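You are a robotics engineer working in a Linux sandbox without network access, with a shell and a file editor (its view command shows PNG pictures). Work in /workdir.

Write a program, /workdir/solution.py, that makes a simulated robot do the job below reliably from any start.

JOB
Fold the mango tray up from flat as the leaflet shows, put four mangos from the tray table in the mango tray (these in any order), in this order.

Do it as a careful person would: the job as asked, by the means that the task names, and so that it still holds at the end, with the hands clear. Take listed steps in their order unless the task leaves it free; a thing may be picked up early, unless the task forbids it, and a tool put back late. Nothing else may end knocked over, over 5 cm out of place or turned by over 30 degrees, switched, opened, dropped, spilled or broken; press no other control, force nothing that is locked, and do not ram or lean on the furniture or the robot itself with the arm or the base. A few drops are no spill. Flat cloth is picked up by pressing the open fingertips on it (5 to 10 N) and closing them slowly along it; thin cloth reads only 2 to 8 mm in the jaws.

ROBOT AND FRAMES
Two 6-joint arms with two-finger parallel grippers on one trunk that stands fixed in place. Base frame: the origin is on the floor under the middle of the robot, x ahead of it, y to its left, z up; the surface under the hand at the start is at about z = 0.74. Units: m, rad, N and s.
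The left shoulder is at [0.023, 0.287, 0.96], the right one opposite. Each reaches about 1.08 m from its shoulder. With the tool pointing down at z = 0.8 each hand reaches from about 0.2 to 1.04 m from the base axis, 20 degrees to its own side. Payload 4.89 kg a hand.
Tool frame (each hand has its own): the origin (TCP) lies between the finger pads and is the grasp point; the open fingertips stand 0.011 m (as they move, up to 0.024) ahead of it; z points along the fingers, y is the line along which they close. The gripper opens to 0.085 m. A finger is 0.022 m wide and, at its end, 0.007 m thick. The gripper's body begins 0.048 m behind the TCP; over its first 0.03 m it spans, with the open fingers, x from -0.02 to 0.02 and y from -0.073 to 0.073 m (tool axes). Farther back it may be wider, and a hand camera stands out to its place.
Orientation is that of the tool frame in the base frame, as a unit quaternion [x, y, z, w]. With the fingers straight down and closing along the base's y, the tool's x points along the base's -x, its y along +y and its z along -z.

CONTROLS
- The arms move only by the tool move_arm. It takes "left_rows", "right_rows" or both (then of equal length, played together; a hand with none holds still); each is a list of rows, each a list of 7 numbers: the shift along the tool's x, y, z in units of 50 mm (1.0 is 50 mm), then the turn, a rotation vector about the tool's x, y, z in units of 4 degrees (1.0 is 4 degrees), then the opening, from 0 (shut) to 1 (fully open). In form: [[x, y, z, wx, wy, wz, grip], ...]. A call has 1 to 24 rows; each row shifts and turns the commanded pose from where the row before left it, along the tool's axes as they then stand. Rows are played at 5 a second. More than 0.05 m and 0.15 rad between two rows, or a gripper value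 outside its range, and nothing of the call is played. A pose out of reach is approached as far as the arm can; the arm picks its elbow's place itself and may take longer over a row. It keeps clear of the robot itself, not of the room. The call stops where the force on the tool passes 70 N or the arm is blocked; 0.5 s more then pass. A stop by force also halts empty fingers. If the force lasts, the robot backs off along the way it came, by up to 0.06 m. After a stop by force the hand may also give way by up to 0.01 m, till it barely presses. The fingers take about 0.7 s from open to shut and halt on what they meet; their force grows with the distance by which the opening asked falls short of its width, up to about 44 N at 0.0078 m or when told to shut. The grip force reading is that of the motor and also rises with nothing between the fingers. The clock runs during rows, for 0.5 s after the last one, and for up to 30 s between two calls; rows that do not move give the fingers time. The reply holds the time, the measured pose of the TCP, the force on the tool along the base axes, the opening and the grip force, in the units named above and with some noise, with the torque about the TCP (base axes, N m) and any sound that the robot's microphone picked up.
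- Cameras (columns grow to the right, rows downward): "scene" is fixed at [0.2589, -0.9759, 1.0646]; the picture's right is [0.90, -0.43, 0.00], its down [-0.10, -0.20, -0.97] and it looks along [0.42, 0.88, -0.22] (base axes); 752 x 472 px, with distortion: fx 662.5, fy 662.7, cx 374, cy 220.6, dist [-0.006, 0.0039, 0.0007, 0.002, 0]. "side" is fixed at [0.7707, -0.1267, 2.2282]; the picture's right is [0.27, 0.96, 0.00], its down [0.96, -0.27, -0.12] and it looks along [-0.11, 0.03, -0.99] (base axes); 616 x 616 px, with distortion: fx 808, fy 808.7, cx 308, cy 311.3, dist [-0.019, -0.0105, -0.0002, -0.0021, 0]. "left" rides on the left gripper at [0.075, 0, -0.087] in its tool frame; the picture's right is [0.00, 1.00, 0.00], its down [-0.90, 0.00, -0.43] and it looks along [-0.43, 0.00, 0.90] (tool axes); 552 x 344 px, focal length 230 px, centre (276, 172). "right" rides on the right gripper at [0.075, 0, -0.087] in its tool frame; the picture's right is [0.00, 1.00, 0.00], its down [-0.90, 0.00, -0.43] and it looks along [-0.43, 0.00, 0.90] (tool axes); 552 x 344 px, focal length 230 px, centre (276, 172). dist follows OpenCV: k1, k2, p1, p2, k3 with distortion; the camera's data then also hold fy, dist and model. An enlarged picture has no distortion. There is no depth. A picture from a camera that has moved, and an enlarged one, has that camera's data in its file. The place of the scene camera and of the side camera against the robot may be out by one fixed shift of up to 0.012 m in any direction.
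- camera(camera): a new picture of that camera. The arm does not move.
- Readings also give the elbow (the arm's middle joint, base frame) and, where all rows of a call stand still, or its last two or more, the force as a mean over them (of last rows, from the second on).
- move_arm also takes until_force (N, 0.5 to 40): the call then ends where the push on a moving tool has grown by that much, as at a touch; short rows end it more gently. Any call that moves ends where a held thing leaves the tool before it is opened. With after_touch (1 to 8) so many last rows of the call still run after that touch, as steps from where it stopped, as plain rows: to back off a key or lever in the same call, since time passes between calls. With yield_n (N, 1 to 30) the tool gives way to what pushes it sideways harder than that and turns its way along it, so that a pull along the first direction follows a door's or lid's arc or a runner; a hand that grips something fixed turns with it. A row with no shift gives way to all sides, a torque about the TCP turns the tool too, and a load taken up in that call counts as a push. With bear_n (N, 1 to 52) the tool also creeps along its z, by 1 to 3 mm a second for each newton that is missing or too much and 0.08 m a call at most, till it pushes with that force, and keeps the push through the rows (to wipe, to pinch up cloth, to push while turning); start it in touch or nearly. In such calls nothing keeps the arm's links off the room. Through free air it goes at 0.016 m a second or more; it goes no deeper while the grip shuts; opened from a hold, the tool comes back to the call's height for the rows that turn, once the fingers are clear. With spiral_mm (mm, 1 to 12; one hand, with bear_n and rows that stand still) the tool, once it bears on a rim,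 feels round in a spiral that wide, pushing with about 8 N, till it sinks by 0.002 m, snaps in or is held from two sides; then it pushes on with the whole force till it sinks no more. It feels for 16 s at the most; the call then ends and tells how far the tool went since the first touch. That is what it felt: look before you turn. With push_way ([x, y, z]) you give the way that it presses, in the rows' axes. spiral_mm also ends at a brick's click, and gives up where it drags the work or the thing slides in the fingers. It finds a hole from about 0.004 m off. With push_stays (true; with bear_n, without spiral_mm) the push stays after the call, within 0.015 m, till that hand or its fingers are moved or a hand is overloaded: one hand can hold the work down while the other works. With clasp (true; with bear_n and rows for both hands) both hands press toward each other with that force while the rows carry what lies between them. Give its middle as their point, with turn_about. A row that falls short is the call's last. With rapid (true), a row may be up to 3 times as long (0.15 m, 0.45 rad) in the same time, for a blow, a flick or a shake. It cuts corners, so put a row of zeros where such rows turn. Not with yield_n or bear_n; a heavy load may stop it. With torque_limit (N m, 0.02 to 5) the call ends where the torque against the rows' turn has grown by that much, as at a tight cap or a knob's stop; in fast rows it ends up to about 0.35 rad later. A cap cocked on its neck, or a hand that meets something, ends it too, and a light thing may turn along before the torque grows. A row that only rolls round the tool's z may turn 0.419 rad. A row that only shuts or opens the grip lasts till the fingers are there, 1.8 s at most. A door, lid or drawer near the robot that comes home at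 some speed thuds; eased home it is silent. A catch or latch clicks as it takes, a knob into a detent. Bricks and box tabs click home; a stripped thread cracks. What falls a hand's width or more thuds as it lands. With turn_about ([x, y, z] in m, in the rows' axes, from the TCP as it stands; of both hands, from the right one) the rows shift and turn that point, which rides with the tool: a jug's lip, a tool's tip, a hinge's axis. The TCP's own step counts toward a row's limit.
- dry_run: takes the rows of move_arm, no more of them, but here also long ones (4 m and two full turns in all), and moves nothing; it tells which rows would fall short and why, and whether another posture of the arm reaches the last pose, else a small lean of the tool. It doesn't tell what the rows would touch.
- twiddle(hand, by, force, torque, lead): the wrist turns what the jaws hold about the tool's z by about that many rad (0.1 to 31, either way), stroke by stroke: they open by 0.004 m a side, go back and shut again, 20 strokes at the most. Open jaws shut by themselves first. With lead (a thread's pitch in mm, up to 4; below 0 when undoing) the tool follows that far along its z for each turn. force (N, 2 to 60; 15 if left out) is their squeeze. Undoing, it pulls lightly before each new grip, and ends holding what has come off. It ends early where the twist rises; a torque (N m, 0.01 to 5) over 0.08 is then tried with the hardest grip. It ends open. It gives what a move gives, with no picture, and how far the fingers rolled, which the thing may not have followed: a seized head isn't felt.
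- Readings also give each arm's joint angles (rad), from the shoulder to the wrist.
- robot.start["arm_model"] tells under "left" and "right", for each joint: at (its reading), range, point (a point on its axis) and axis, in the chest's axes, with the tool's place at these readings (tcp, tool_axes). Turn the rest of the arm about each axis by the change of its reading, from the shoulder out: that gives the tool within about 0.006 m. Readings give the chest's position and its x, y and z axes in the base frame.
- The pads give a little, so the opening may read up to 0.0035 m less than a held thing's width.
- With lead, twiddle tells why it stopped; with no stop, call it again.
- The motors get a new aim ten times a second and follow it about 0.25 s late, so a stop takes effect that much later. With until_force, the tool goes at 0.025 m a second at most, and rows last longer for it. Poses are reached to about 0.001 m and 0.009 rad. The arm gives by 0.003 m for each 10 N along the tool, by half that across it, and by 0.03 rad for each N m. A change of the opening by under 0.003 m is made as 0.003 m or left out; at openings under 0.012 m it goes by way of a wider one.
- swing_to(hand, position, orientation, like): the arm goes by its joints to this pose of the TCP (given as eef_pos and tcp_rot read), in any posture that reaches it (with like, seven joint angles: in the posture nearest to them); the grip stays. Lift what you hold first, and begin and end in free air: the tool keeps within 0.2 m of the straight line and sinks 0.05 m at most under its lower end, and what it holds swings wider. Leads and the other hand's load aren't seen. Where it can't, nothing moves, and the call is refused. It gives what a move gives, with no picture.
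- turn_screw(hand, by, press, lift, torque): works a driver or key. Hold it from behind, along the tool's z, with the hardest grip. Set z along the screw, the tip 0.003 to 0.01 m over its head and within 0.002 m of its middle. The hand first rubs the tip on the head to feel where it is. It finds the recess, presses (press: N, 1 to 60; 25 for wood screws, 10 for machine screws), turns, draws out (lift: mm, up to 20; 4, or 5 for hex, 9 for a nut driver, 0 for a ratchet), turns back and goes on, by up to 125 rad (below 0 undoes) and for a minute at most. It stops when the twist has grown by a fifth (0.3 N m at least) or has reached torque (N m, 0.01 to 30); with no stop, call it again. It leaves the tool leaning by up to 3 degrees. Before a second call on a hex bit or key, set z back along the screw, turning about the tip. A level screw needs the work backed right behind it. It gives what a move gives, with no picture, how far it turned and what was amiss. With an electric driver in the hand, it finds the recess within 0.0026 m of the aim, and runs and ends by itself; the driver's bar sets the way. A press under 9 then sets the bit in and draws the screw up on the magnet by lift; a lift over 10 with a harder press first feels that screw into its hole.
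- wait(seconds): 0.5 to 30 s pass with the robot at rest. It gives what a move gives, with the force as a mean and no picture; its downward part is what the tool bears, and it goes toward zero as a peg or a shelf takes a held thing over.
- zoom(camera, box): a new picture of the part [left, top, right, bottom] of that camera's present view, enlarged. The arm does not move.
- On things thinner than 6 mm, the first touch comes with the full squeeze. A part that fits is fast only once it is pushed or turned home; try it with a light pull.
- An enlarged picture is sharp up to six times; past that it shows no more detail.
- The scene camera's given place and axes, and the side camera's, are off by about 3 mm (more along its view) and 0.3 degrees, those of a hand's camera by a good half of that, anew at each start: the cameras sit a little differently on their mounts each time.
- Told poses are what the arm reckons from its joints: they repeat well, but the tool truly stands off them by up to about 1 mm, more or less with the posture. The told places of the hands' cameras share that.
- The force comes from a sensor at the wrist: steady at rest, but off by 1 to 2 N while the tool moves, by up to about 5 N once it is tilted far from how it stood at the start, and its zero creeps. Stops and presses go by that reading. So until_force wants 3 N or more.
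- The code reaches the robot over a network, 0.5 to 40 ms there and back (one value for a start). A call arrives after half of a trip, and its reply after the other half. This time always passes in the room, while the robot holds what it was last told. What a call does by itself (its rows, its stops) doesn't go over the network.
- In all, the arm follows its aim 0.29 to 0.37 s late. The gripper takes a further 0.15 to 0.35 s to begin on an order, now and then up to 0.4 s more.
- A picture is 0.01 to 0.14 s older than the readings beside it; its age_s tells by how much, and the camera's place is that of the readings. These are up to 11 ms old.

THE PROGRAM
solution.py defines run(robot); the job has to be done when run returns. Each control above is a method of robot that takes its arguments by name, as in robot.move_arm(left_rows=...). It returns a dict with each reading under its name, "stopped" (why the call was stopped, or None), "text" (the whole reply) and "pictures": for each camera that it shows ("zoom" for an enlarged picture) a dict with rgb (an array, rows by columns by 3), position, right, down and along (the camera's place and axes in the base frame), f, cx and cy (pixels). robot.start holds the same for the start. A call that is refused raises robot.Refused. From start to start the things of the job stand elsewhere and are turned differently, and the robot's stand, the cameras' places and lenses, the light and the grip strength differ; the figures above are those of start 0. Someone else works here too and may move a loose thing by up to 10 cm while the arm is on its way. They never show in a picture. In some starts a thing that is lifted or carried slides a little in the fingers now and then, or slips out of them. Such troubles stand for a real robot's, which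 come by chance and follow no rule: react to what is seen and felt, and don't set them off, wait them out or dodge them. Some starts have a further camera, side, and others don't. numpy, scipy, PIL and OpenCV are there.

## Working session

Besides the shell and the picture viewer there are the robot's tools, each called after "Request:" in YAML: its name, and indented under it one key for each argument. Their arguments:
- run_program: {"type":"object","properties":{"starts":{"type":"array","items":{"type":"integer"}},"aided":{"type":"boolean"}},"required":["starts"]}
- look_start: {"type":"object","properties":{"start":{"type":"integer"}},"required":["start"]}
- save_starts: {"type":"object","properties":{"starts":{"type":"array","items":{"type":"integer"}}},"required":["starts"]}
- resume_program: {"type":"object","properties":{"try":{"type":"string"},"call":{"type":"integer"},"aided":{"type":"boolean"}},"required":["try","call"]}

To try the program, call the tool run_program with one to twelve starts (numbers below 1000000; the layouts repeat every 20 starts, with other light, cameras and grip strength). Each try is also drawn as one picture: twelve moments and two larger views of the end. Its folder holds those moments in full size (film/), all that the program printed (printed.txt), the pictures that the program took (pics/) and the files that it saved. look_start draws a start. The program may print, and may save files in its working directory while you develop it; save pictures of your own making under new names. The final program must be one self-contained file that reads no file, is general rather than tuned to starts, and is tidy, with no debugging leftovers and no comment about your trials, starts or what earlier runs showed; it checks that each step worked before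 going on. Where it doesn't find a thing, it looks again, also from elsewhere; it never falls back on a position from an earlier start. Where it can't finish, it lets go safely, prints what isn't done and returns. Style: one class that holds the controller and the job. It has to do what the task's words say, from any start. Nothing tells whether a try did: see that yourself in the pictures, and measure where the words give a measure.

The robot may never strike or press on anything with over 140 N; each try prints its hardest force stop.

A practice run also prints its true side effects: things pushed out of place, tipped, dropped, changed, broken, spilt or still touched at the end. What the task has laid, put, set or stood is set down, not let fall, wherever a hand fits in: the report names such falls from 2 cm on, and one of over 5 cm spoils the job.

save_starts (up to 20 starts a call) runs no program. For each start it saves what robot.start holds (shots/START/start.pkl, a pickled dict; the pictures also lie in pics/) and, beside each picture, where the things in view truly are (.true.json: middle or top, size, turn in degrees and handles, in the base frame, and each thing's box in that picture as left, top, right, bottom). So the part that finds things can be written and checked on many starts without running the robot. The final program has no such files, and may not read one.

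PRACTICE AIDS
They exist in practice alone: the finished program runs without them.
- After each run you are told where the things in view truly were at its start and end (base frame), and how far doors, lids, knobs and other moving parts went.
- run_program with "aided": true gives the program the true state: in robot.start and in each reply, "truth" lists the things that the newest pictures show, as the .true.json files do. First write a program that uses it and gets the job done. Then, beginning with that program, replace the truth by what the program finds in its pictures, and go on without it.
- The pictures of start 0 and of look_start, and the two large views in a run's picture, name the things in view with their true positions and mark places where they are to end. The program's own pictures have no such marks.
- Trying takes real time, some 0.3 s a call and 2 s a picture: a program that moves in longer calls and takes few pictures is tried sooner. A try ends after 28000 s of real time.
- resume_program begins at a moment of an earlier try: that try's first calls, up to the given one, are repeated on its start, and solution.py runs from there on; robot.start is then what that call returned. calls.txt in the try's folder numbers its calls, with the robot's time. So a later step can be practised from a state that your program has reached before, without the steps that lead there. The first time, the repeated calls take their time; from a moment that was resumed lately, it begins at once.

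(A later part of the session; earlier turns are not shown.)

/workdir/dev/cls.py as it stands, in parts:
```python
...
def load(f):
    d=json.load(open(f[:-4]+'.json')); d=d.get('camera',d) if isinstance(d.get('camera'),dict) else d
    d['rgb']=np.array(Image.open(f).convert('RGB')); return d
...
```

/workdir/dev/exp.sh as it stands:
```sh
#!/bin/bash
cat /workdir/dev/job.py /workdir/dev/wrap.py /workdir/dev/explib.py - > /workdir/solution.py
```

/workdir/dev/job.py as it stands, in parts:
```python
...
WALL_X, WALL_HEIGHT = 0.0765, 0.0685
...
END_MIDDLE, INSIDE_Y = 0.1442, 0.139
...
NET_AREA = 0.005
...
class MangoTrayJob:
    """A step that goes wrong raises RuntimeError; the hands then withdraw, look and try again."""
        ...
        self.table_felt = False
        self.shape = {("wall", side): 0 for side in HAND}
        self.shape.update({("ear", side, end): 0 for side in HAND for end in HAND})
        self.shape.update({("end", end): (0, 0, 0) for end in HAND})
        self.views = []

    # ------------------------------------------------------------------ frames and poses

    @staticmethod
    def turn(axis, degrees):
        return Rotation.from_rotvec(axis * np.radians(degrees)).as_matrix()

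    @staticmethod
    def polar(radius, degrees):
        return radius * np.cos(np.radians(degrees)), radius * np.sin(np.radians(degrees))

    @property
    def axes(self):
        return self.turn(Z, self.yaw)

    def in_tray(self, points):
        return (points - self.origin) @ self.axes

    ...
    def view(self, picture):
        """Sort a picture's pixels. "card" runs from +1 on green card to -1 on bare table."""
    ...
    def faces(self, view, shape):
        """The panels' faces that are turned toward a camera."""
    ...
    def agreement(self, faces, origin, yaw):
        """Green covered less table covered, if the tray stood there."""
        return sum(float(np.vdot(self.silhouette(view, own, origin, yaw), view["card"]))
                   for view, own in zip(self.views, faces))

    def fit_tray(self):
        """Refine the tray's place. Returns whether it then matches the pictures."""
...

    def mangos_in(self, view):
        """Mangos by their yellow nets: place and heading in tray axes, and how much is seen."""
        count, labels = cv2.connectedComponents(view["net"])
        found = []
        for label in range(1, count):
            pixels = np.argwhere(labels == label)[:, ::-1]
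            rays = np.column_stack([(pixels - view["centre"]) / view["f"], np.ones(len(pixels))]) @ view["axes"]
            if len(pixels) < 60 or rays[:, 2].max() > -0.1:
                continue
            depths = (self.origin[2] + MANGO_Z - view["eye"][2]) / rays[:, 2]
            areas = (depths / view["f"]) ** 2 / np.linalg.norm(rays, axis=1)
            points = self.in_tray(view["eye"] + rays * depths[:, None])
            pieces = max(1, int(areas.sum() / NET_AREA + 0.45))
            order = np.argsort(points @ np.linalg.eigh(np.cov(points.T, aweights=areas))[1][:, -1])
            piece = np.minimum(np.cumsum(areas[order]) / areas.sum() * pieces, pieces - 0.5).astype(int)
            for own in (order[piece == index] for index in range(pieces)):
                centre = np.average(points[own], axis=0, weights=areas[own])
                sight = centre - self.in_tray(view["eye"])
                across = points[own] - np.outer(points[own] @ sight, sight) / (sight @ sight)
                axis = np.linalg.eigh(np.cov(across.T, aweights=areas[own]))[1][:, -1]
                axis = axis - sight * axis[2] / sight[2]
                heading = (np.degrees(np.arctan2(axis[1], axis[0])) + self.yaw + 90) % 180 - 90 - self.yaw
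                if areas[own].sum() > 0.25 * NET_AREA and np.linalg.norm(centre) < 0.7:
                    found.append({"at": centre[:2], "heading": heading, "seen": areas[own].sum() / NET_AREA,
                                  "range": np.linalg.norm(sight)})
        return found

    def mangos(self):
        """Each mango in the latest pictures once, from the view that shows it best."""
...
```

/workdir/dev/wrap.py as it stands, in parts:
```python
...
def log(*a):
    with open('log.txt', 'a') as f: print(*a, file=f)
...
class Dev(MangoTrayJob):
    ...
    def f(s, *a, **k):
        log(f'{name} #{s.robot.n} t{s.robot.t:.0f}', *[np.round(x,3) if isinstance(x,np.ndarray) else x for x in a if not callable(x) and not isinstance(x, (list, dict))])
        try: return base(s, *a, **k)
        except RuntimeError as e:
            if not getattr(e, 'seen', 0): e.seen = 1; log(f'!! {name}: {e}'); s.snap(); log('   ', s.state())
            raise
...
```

View /workdir/pics/s.png

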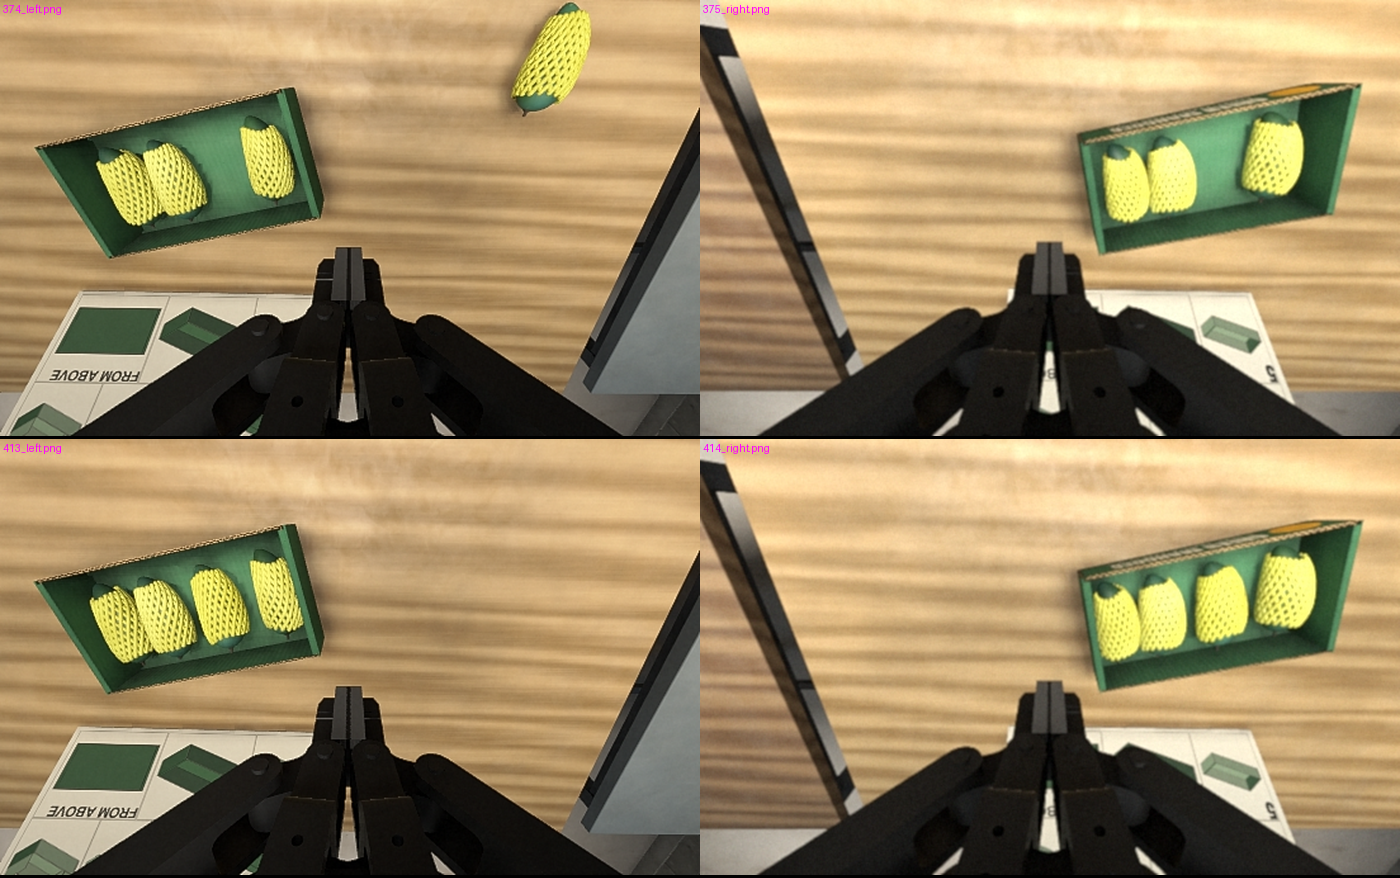

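```bash
cd /workdir && cat runs/042_start170/pics/374_left.json; echo; head -30 runs/042_start170/calls.txt | cut -c1-150; python3 - <<'E'
import glob,re,numpy as np
# unexplained jumps of mangos or the tray between surveys, in base frame
for d in sorted(glob.glob('/workdir/runs/0[34]*_start*')):
    try: L=open(d+'/log.txt').read().splitlines()
    except: continue
    prev=None; picks=0; o=None
    for l in L:
        m=re.match(r'\s+fit \w+ misfit \S+ origin \[\s*(\S+)\s+(\S+)\s+\S+\s*\] yaw (\S+)',l)
        if m: o=np.array([float(m[1]),float(m[2])]); yaw=np.radians(float(m[3]))
        if l.startswith('pick') or l.startswith('part_m'): picks+=1
        if l.startswith('SURVEY') and o is not None:
            R=np.array([[np.cos(yaw),-np.sin(yaw)],[np.sin(yaw),np.cos(yaw)]])
            ms=[o+R@np.array(list(map(float,x.split()[:2]))) for x in re.findall(r'm\[([^\]]*)\]',l)]
            if prev is not None:
                moved=[p for p in ms if prev[0] and min(np.linalg.norm(p-q) for q in prev[0])>15]
                if len(moved)>picks and len(ms)==len(prev[0]): print(d[-13:],l[:22],'moved',np.round(moved), 'picks',picks)
                if np.linalg.norm(o-prev[1])>18: print(d[-13:],l[:22],'tray',np.round(o-prev[1]))
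            prev=(ms,o); picks=0
E
```

```text
{"position": [0.4577, 0.063, 1.1474], "right": [0.0037, 1.0, -0.0042], "down": [0.9033, -0.0016, 0.429], "along": [0.4289, -0.0054, -0.9033], "f": 230.5, "cx": 276.0, "cy": 172.0, "age_s": 0.043}
1 2.5 s move_arm
2 2.5 s camera
3 2.6 s camera
4 4.6 s move_arm
5 4.6 s camera
6 5.8 s move_arm
7 8.4 s move_arm
8 10.1 s move_arm
9 12.0 s move_arm
10 13.6 s move_arm
11 14.7 s move_arm
12 15.6 s move_arm
13 19.4 s move_arm
14 21.1 s move_arm
15 22.9 s move_arm
16 25.0 s move_arm
17 25.1 s camera
18 25.1 s camera
19 27.7 s move_arm
20 27.7 s camera
21 27.8 s camera
22 31.4 s move_arm
23 34.2 s move_arm
24 38.6 s move_arm
25 40.1 s move_arm
26 41.2 s move_arm
27 42.2 s move_arm
28 43.1 s move_arm
29 44.6 s move_arm
30 45.5 s move_arm
s/036_start17 SURVEY #182 t291 stage tray [12. 14.]
ns/036_start2 SURVEY #276 t452 stage moved [[770. -55.]
 [765.  14.]] picks 1
/042_start149 SURVEY #241 t392 stage moved [[668. -90.]
 [595.  54.]] picks 1
/042_start192 SURVEY #253 t403 stage moved [[683. 260.]
 [693. 200.]] picks 1
s/042_start21 SURVEY #150 t239 stage moved [[ 506. -404.]
 [ 676. -408.]
 [ 482.  370.]
 [ 668.  356.]] picks 0
s/042_start21 SURVEY #150 t239 stage tray [-15. -42.]
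s/042_start21 SURVEY #186 t288 stage moved [[ 521. -361.]
 [ 690. -366.]
 [ 501.  413.]
 [ 687.  398.]] picks 0
s/042_start21 SURVEY #186 t288 stage tray [25. 55.]
/042_start214 SURVEY #178 t276 stage moved [[435. 426.]
 [709. 330.]] picks 0
s/042_start64 SURVEY #247 t403 stage moved [[679. -31.]
 [617. 118.]] picks 1
```

```bash
cd /workdir && cat > dev/replay.py <<'E'
"""Yield (dir, job, truth string, stage, context) for each SURVEY/confirm of logged aided runs, with views rebuilt."""
import sys,glob,re,json,pickle,numpy as np,importlib
from PIL import Image
sys.path.insert(0,'/workdir/dev'); import job
class R: Refused=ValueError
def newjob(mod=job):
    r=R(); r.start=pickle.load(open('/workdir/shots/0/start.pkl','rb')); j=mod.MangoTrayJob(r); j.fingers=lambda:[]; return j
def pic(f):
    p=json.load(open(f[:-4]+'.json')); p['rgb']=np.array(Image.open(f).convert('RGB')); return p
def events(d):
    fs=[f for f in sorted(glob.glob(d+'/pics/*.png')) if re.search(r'_(left|right)\.png',f) and '/000_' not in f]
    i=0; cur=None; step=None; fits=[]
    for l in open(d+'/log.txt'):
        if l.startswith('  look'):
            n=2 if '()' in l else 1
            cur=fs[i:i+n]; i+=n; fits=[]
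        m=re.match(r'\s+fit (\w+) misfit (\S+) origin \[\s*(\S+)\s+(\S+)\s+\S+\s*\] yaw (\S+)',l)
        if m: fits.append((float(m[2]),np.array([float(m[3]),float(m[4]),740])/1000,float(m[5])))
        m=re.match(r'(raise_wall|fold_ears|fold_end|pack_one|part_mangos) #\d+ t\d+ ?(-?\d)?',l)
        if m: step=(m[1],int(m[2]) if m[2] else 0)
        if l.startswith('SURVEY') or l.startswith('  confirm'):
            _,o,y=min(fits,key=lambda f:f[0])
            ms=[(np.array(list(map(float,a.split())))/1000,float(b)) for a,b in re.findall(r'm\[([^\]]*)\]@(-?\d+)',l)]
            yield dict(kind=l.split()[0],files=cur,origin=o,yaw=y,step=step,mangos=ms,line=l.strip(),angles={k:float(v) for k,v in re.findall(r'(\w+)=(-?\d+)',l)})
E
cat > dev/t_pack.py <<'E'
from replay import *
rows=[]
for d in sorted(glob.glob('/workdir/runs/042_start*')):
    for e in events(d):
        if e['kind']!='SURVEY' or not e['step'] or e['step'][0] not in('pack_one','part_mangos'): continue
        j=newjob(); j.origin,j.yaw=e['origin'],e['yaw']
        j.shape.update({k:(90,90,90) if k[0]=='end' else 88 for k in j.shape})
        j.views=[j.view(pic(f)) for f in e['files']]
        true=[m for m in e['mangos'] if abs(m[0][0])<.07 and abs(m[0][1])<.14]
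        seen=[m for m in j.mangos() if abs(m['at'][0])<.0765 and abs(m['at'][1])<.139]
        if len(true)!=len(seen): print('COUNT',d[-8:],e['files'][0][-12:],len(true),len(seen))
        for m in seen:
            t=min(true,key=lambda t:abs(t[0][1]-m['at'][1]))
            r=(1000*(m['at'][0]-t[0][0]),1000*(m['at'][1]-t[0][1]),m['heading']-t[1],m['seen']); rows.append(r)
            if abs(r[1])>7 or abs(r[2])>12: print(d[-8:],e['files'][0][-12:],np.round(r,2))
rows=np.array(rows); print(len(rows),'mean',rows.mean(0).round(2),'sd',rows.std(0).round(2),'max',np.abs(rows).max(0).round(2))
E
cd dev && python3 t_pack.py
```

```text
start107 274_left.png [-0.16 -7.17 -3.69  0.97]
start107 294_left.png [ 0.55 -9.06 -5.95  1.04]
start107 294_left.png [  4.   -11.86  -2.46   1.04]
start128 278_left.png [ 7.98  7.17 -2.91  1.11]
start128 313_left.png [ 3.73 10.7   3.13  1.11]
start149 298_left.png [ 2.26 -7.89 -3.62  1.03]
start149 298_left.png [ -0.11 -13.61  -6.07   1.03]
start170 374_left.png [  0.47  -2.85 -20.06   0.91]
start170 374_left.png [ 16.37  -8.24 -55.88   0.91]
start170 413_left.png [  7.86   8.58 -81.27   1.04]
start192 311_left.png [ 5.69 -7.52  2.55  1.07]
start192 311_left.png [  2.63 -10.43  -4.19   1.07]
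_start21 313_left.png [6.   7.22 6.72 1.01]
start236 317_left.png [ 5.04 10.06  2.47  1.06]
start259 321_left.png [13.27  0.86 13.38  1.09]
start259 341_left.png [ 4.09  7.01 -0.19  1.03]
start259 341_left.png [12.3   1.22 12.43  1.09]
_start43 287_left.png [4.63 7.95 1.16 1.02]
_start64 306_left.png [-1.24 -8.93 -2.61  1.03]
_start64 306_left.png [ -2.65 -14.25  -8.35   1.03]
_start86 307_left.png [ 5.82 -8.35  2.31  1.08]
_start86 307_left.png [  3.17 -11.64  -3.31   1.08]
150 mean [ 5.61 -0.62 -1.35  1.05] sd [3.43 4.25 8.87 0.05] max [16.37 14.25 81.27  1.15]
```

```bash
cd /workdir && python3 - <<'E'
s=open('dev/job.py').read()
old=s[s.index("            pieces = max(1, int(areas.sum() / NET_AREA + 0.45))"):s.index("                centre = np.average(points[own], axis=0, weights=areas[own])")]
s=s.replace(old,"            for own in self.split(points, areas):\n")
s=s.replace('''    def mangos_in(self, view):''','''    def split(self, points, areas):
        """Cut a patch of touching nets into one piece for each, the way that leaves them most compact."""
        pieces = max(1, int(areas.sum() / NET_AREA + 0.45))
        flat, cuts = points[:, :2].astype(np.float32), []
        for angle in range(0, 180, 6 if pieces > 1 else 180):
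            order = np.argsort(flat @ self.polar(1, angle))
            piece = np.minimum(np.cumsum(areas[order]) / areas.sum() * pieces, pieces - 0.5).astype(int)
            cuts.append([order[piece == index] for index in range(pieces)])
        return min(cuts, key=lambda cut: sum(cv2.contourArea(cv2.convexHull(flat[own])) for own in cut if len(own)))

    def mangos_in(self, view):''')
open('dev/job.py','w').write(s)
E
cd dev && python3 t_pack.py
```

```text
start107 274_left.png [ 1.19 -7.25 -8.05  0.98]
start107 294_left.png [  2.3   -9.27 -12.61   1.04]
start107 294_left.png [  3.11 -11.78 -19.56   1.04]
start128 278_left.png [ 8.22  7.15 -1.91  1.11]
start128 313_left.png [ 2.46 10.51 20.39  1.11]
start149 298_left.png [ 10.   -10.2  -33.82   1.03]
start149 298_left.png [ -5.82 -11.8  -40.09   1.03]
start170 374_left.png [ -8.24   3.54 -54.44   0.91]
start170 374_left.png [ 25.06 -14.67 -73.94   0.91]
start170 413_left.png [11.35  5.06 23.84  1.04]
start170 413_left.png [ 4.82  7.08 50.84  1.04]
start192 311_left.png [ 6.56 -7.58 -0.7   1.07]
start192 311_left.png [  2.23 -10.45 -13.27   1.07]
_start21 313_left.png [6.01 7.2  6.8  1.01]
start236 317_left.png [ 3.18  9.82 20.55  1.06]
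start259 341_left.png [4.62 7.03 2.59 1.03]
_start43 287_left.png [4.95 7.93 3.29 1.02]
_start64 306_left.png [  0.97  -9.17 -11.7    1.03]
_start64 306_left.png [ -3.51 -14.2  -28.01   1.03]
_start86 307_left.png [ 7.69 -8.56 -4.89  1.08]
_start86 307_left.png [  2.3  -11.57 -21.36   1.08]
150 mean [ 5.69 -0.63 -1.54  1.05] sd [ 3.84  4.36 11.21  0.05] max [25.06 14.67 73.94  1.15]
```

```bash
cd /workdir && python3 - <<'E'
s=open('dev/job.py').read()
a=s.index('    def split(self, points, areas):'); b=s.index('    def mangos_in(self, view):')
s=s[:a]+'''    def split(self, points, areas):
        """Cut a patch of touching nets into one piece for each. In the tray they lie side by side along y."""
        pieces = max(1, int(areas.sum() / NET_AREA + 0.45))
        along = Y if self.is_inside(points.mean(axis=0)) else np.linalg.eigh(np.cov(points.T, aweights=areas))[1][:, -1]
        order = np.argsort(points @ along)
        piece = np.minimum(np.cumsum(areas[order]) / areas.sum() * pieces, pieces - 0.5).astype(int)
        return [order[piece == index] for index in range(pieces)]

'''+s[b:]
s=s.replace('''    @staticmethod
    def is_packed(mango):
        return abs(mango["at"][0]) < WALL_X and abs(mango["at"][1]) < INSIDE_Y and abs(mango["heading"]) < 40
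''','''    @staticmethod
    def is_inside(at):
        return abs(at[0]) < WALL_X and abs(at[1]) < INSIDE_Y

    def is_packed(self, mango):
        return self.is_inside(mango["at"]) and abs(mango["heading"]) < 40
''')
open('dev/job.py','w').write(s)
E
cd dev && python3 t_pack.py
```

```text
start107 274_left.png [ 0.15 -7.2  -4.71  0.98]
start107 294_left.png [ 0.42 -9.07 -5.44  1.04]
start107 294_left.png [  4.05 -11.91  -1.01   1.04]
start128 278_left.png [ 8.22  7.15 -1.91  1.11]
start128 313_left.png [ 3.74 10.66  3.06  1.11]
start149 298_left.png [ 2.28 -7.91 -3.72  1.03]
start149 298_left.png [ -0.08 -13.66  -6.7    1.03]
start170 374_left.png [10.33 -6.96 29.37  0.91]
start170 413_left.png [  8.11   8.54 -75.91   1.04]
start192 311_left.png [ 5.68 -7.53  2.59  1.07]
start192 311_left.png [  2.65 -10.47  -4.27   1.07]
_start21 313_left.png [6.01 7.2  6.8  1.01]
start236 317_left.png [ 4.99 10.03  3.31  1.06]
_start43 287_left.png [4.63 7.93 1.2  1.02]
_start64 306_left.png [-1.08 -8.96 -3.28  1.03]
_start64 306_left.png [ -2.7  -14.3  -10.33   1.03]
_start86 307_left.png [ 5.78 -8.36  2.44  1.08]
_start86 307_left.png [  3.17 -11.67  -2.87   1.08]
150 mean [ 5.61 -0.63 -1.08  1.05] sd [3.16 4.24 7.27 0.05] max [11.73 14.3  75.91  1.15]
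```

```bash
cd /workdir/dev && python3 - <<'E'
from replay import *
import cv2
j=newjob(); out=[]
for f in ('374_left','375_right','413_left','414_right'):
    p=pic(f'/workdir/runs/042_start170/pics/{f}.png'); v=j.view(p)
    im=p['rgb'].copy(); e=cv2.morphologyEx(v['net'],cv2.MORPH_GRADIENT,np.ones((2,2))); im[e>0]=(255,0,255)
    x0=20 if 'left' in f else 280
    out.append(cv2.resize(im[50:220,x0:x0+260],None,fx=2.5,fy=2.5,interpolation=cv2.INTER_NEAREST))
    hsv=cv2.cvtColor(cv2.GaussianBlur(p['rgb'].astype(np.float32)/255,(0,0),.8),cv2.COLOR_RGB2HSV)
    print(f, np.percentile(hsv[v['net']>0],[5,50,95],axis=0).round(2).tolist(), np.percentile(hsv[0:40,200:350].reshape(-1,3),[5,50,99],axis=0).round(2).tolist())
Image.fromarray(np.vstack([np.hstack(out[:2]),np.hstack(out[2:])])).save('/workdir/pics/s.png')
E
```

```text
374_left [[55.6, 0.47, 0.45], [57.69, 0.56, 0.85], [69.68, 0.67, 0.96]] [[32.96, 0.35, 0.76], [33.78, 0.38, 0.85], [37.08, 0.43, 0.95]]
375_right [[59.08, 0.43, 0.49], [60.03, 0.51, 0.97], [73.0, 0.58, 1.0]] [[33.87, 0.25, 0.91], [36.16, 0.34, 0.99], [59.02, 0.4, 1.0]]
413_left [[56.64, 0.46, 0.38], [57.74, 0.56, 0.84], [75.46, 0.67, 0.96]] [[33.01, 0.35, 0.77], [33.81, 0.38, 0.85], [37.32, 0.43, 0.96]]
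414_right [[58.79, 0.43, 0.42], [59.98, 0.53, 0.95], [78.67, 0.61, 1.0]] [[33.76, 0.27, 0.88], [35.1, 0.35, 0.97], [51.91, 0.4, 1.0]]
```

View /workdir/pics/s.png

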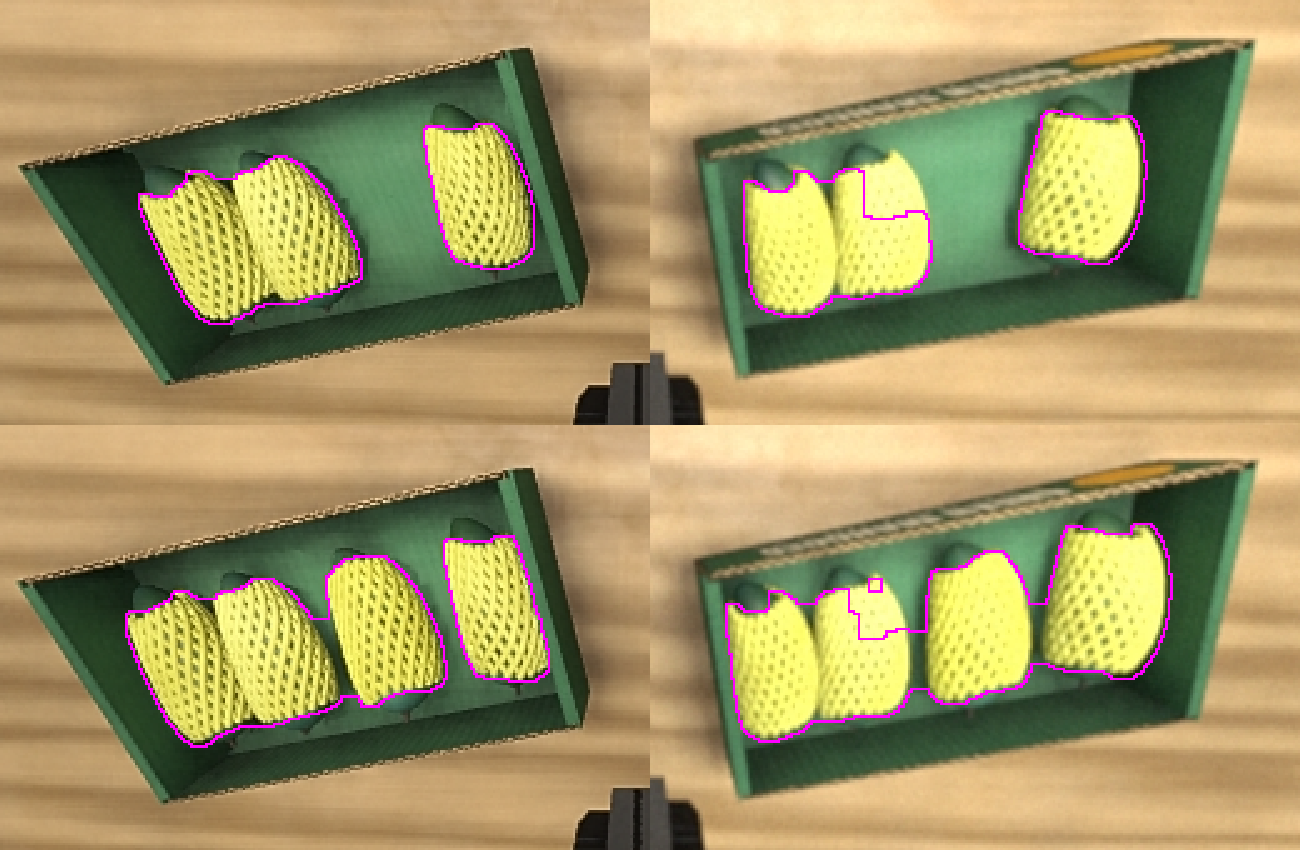

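```bash
cd /workdir && sed -i 's/(hue < 85) \& (colour > 0.42)/(hue < 85) \& (colour > min(0.42, wood_colour))/' dev/job.py && grep -n "yellow = " dev/job.py && cat > dev/t_all.py <<'E'
from replay import *
from multiprocessing import Pool
import job_v3
def one(a):
    d,name=a; mod={'new':job,'old':job_v3}[name]; rows=[]; msg=[]
    for e in events(d):
        if e['kind']!='SURVEY': continue
        j=newjob(mod); j.origin,j.yaw=e['origin'],e['yaw']
        j.views=[j.view(pic(f)) for f in e['files']]
        true=e['mangos']; seen=j.mangos()
        if len(true)!=len(seen): msg.append(f"COUNT {d[-12:]} {e['files'][0][-12:]} {len(true)} {len(seen)}")
        for m in seen:
            t=min(true,key=lambda t:np.linalg.norm(t[0][:2]-m['at']))
            r=(1000*(m['at'][0]-t[0][0]),1000*(m['at'][1]-t[0][1]),(m['heading']-t[1]+90)%180-90,m['seen']); rows.append(r)
            if np.hypot(*r[:2])>18 or abs(r[2])>14: msg.append(f"{d[-12:]} {e['files'][0][-12:]} {np.round(r,2)}")
    return rows,msg
for name in sys.argv[2:]:
    res=Pool(8).map(one,[(d,name) for d in sorted(glob.glob(f'/workdir/runs/{sys.argv[1]}_start*'))])
    rows=np.array([r for x in res for r in x[0]]); msg=[m for x in res for m in x[1]]
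    print(name,len(rows),'mean',rows.mean(0).round(2),'sd',rows.std(0).round(2),'max',np.abs(rows).max(0).round(2),len(msg)); print('\n'.join(msg[:14]))
E
cd dev && nproc && python3 t_all.py 042 old new
```

```text
243:        yellow = (hue > wood_hue + 13) & (hue < 85) & (colour > min(0.42, wood_colour)) & (light > 0.15)
2
old 648 mean [ 3.9  -0.81 -1.61  0.98] sd [3.31 3.13 6.47 0.07] max [16.37 14.25 81.27  1.15] 12
042_start149 002_left.png [ -0.58  -5.69 -16.94   0.77]
042_start149 033_left.png [ -1.34  -6.03 -17.79   0.76]
042_start149 061_left.png [ -1.29  -5.99 -18.46   0.75]
042_start149 083_left.png [  0.42  -6.27 -15.67   0.79]
042_start149 113_left.png [ -2.42  -3.98 -22.88   0.7 ]
042_start149 161_left.png [ -0.08  -5.31 -17.6    0.78]
042_start170 374_left.png [  0.47  -2.85 -20.06   0.91]
042_start170 374_left.png [ 16.37  -8.24 -55.88   0.91]
042_start170 413_left.png [  7.86   8.58 -81.27   1.04]
/042_start43 032_left.png [ 1.77  4.96 15.69  0.74]
/042_start43 082_left.png [-0.6   5.26 15.23  0.67]
/042_start43 152_left.png [-0.04  2.26 25.29  0.72]
new 648 mean [ 3.87 -0.83 -1.42  0.99] sd [3.24 3.11 5.07 0.07] max [15.7  14.36 22.88  1.15] 10
042_start149 002_left.png [ -0.58  -5.69 -16.94   0.77]
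042_start149 033_left.png [ -1.34  -6.03 -17.79   0.76]
042_start149 061_left.png [ -1.29  -5.99 -18.46   0.75]
042_start149 083_left.png [  0.42  -6.27 -15.67   0.79]
042_start149 113_left.png [ -2.42  -3.98 -22.88   0.7 ]
042_start149 161_left.png [ -0.08  -5.31 -17.6    0.78]
042_start170 374_left.png [ 8.98 -4.92 21.71  0.96]
/042_start43 032_left.png [ 1.23  4.74 14.98  0.75]
/042_start43 082_left.png [-0.6   5.26 15.23  0.67]
/042_start43 152_left.png [-5.11 -0.27 16.18  0.82]
```

```bash
cd /workdir/dev && python3 - <<'E'
from replay import *
import cv2
# for the brightest pictures: histogram of saturation among yellowish, bright pixels
fs=[f for d in glob.glob('/workdir/runs/042_start*') for f in sorted(glob.glob(d+'/pics/*_[lr][ei][fg]*.png'))[2:4]]+['/workdir/runs/042_start170/pics/375_right.png']+glob.glob('/workdir/shots/*/pics/000_[lr][ei][fg]*.png')
R_=[]
for f in fs:
    rgb=cv2.GaussianBlur(np.array(Image.open(f).convert('RGB')).astype(np.float32)/255,(0,0),.8)
    h,c,l=cv2.split(cv2.cvtColor(rgb,cv2.COLOR_RGB2HSV)); b=(h>15)&(h<47)&(c>.26)&(l>.2)
    wh,wc,wl=[np.median(p[b]) for p in(h,c,l)]
    y=(h>wh+13)&(h<85)&(l>.95)
    R_.append((wl,f[-32:],round(wh),round(float(wc),2),np.histogram(c[y],np.arange(.16,.5,.03))[0]))
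for r in sorted(R_,key=lambda r:-r[0])[:8]: print(*r)
print(np.arange(.16,.5,.03).round(2)); print('darkest',[ (round(float(r[0]),2),r[3]) for r in sorted(R_,key=lambda r:r[0])[:5]], 'colour range',min(r[3] for r in R_),max(r[3] for r in R_))
E
```

```text
0.8740727 ns/042_start64/pics/002_left.png 34 0.41 [  4   0   0   0   0   0   0   0  12  81 180]
0.8639698 /042_start170/pics/375_right.png 35 0.4 [   0   82  272  732 1268   39  163  242  327  526  783]
0.8582096 /042_start128/pics/003_right.png 35 0.46 [ 53   4   0   0   0   0   0   1 147 274 247]
0.8264551 rkdir/shots/17/pics/000_left.png 31 0.47 [ 0  0  0  0  0  0  0  0  0  0 71]
0.8103199 orkdir/shots/9/pics/000_left.png 31 0.42 [ 0  0  0  0  0  0  0  0  0  1 26]
0.80365074 /042_start170/pics/003_right.png 35 0.4 [  0   0   9  19   0   0   0   0   0 132 562]
0.7803217 s/042_start64/pics/003_right.png 30 0.44 [ 0  0  0  0  0  0  0  0  0  0 24]
0.77583146 ns/042_start86/pics/002_left.png 34 0.45 [0 0 0 0 0 0 0 0 0 0 0]
[0.16 0.19 0.22 0.25 0.28 0.31 0.34 0.37 0.4  0.43 0.46 0.49]
darkest [(0.51, 0.47), (0.53, 0.37), (0.54, 0.37), (0.54, 0.41), (0.54, 0.35)] colour range 0.32 0.48
```

```bash
cd /workdir && python3 - <<'E'
s=open('dev/job.py').read()
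s=s.replace('''        yellow = (hue > wood_hue + 13) & (hue < 85) & (colour > min(0.42, wood_colour)) & (light > 0.15)
''','''        vivid = colour > np.where(light > 0.95, 0.85 * wood_colour, 0.42)
        yellow = (hue > wood_hue + 13) & (hue < 85) & vivid & (light > 0.15)
''')
open('dev/job.py','w').write(s)
E
cd dev && python3 t_all.py 042 new; cat > t_stage.py <<'E'
from replay import *
from multiprocessing import Pool
# score of each ear stage and fitted wall angles against the truth
def one(d):
    out=[]
    for e in events(d):
        if e['kind']!='SURVEY' or not e['step'] or e['step'][0]!='fold_ears': continue
        end=e['step'][1]; j=newjob(); j.origin,j.yaw=e['origin'],e['yaw']; j.views=[j.view(pic(f)) for f in e['files']]
        for s in(1,-1):
            j.shape['wall',s]=83 if end<0 else 87
            for n in(1,-1): j.shape['ear',s,n]=86 if n<0 or end>0 else -38
        j.fit_tray(); sc=[]
        def score(ch): return j.agreement([j.faces(v,{**j.shape,**ch}) for v in j.views],j.origin,j.yaw)
        for b,f in ((-38,-38),(-38,86),(86,-38),(0,86),(86,0),(86,86)): sc.append(score({('ear',1,end):b,('ear',-1,end):f}))
        w=[max(range(60,101),key=lambda a:score({('wall',s):a})) for s in(1,-1)]
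        out.append(f"{d[-8:]} {end:2d} {np.round(np.array(sc)-sc[-1]).astype(int)} walls {w}")
    return out
for o in Pool(2).map(one,sorted(glob.glob(f'/workdir/runs/{sys.argv[1]}_start*'))): print('\n'.join(o))
E
python3 t_stage.py 042; grep -h "confirm" ../runs/042_start*/log.txt | grep "lbe=-3" | grep "rbe=[89]" | grep -oE "bw=[0-9]+ fw=[0-9]+" | tr '\n' ';'; echo;  grep -h "confirm" ../runs/042_start*/log.txt | grep "lbe=8" | grep "liw=-\?0" | grep -oE "bw=[0-9]+ fw=[0-9]+" | tr '\n' ';'
```

```text
new 648 mean [ 3.87 -0.8  -1.46  0.98] sd [3.23 3.12 5.08 0.07] max [15.73 14.3  25.29  1.15] 9
042_start149 002_left.png [ -0.58  -5.69 -16.94   0.77]
042_start149 033_left.png [ -1.34  -6.03 -17.79   0.76]
042_start149 061_left.png [ -1.29  -5.99 -18.46   0.75]
042_start149 083_left.png [  0.42  -6.27 -15.67   0.79]
042_start149 113_left.png [ -2.42  -3.98 -22.88   0.7 ]
042_start149 161_left.png [ -0.08  -5.31 -17.6    0.78]
/042_start43 032_left.png [ 1.77  4.96 15.69  0.74]
/042_start43 082_left.png [-0.6   5.26 15.23  0.67]
/042_start43 152_left.png [-0.04  2.26 25.29  0.72]
start107 -1 [-1638  -752  -885  -865  -190     0] walls [84, 84]
start107  1 [-2964  -928 -2036 -1067  -268     0] walls [86, 84]
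start128 -1 [-2337  -885 -1452 -1096   -28     0] walls [85, 85]
start128  1 [-1888  -772 -1116  -950   -11     0] walls [86, 99]
start149 -1 [-1650  -882  -768  -869  -220     0] walls [83, 80]
start149  1 [-1356  -937  -420 -1130  -264     0] walls [87, 87]
start170 -1 [-1625  -710  -915  -849   -79     0] walls [87, 85]
start170  1 [-2426  -872 -1554 -1022    13     0] walls [88, 86]
start170  1 [-2416  -869 -1546 -1019    17     0] walls [87, 86]
start170  1 [-2397  -844 -1554 -1018     8     0] walls [87, 86]
start170  1 [-2385  -831 -1554 -1035     8     0] walls [87, 86]
start170  1 [-2402  -826 -1577 -1026    -5     0] walls [87, 86]
start192 -1 [-1656  -769  -886  -945  -120     0] walls [86, 84]
start192  1 [-2571  -896 -1675 -1023   -70     0] walls [86, 85]
_start21 -1 [-2689 -1001 -1687 -1243  -480     0] walls [84, 83]
_start21  1 [-1676  -848  -828  -729  -123     0] walls [86, 82]
start214 -1 [-1829  -772 -1058 -1001   -51     0] walls [85, 84]
start214  1 [-2383  -902 -1480  -977    10     0] walls [86, 84]
start214  1 [-2375  -898 -1478 -1003     7     0] walls [86, 84]
start214  1 [-2019  -896 -1123  -972    -9     0] walls [84, 74]
start214  1 [-2006  -911 -1095  -962   -13     0] walls [84, 74]
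start214  1 [-2027  -896 -1132  -924   -23     0] walls [84, 74]
start236 -1 [-1804  -704 -1100  -969   -73     0] walls [85, 84]
start236  1 [-2315  -851 -1464  -994   -74     0] walls [86, 84]
start259 -1 [-3110 -1031 -2079 -1263  -495     0] walls [85, 84]
start259  1 [-1822  -831  -990  -727  -144     0] walls [91, 88]
_start43 -1 [-2483  -950 -1533 -1124   -43     0] walls [84, 83]
_start43  1 [-1682  -788  -894  -920   -26     0] walls [86, 82]
_start64 -1 [-1760  -889  -871  -726  -199     0] walls [84, 83]
_start64  1 [-3053  -939 -2115 -1113  -228     0] walls [87, 81]
_start86 -1 [-1705  -820  -886  -934  -117     0] walls [85, 84]
_start86  1 [-2616  -916 -1700 -1007   -55     0] walls [86, 85]
bw=83 fw=83;bw=83 fw=78;bw=83 fw=83;bw=83 fw=83;bw=83 fw=83;bw=83 fw=83;
bw=85 fw=83;bw=85 fw=87;bw=84 fw=82;bw=84 fw=82;bw=84 fw=82;bw=84 fw=83;bw=90 fw=86;bw=84 fw=82;
```

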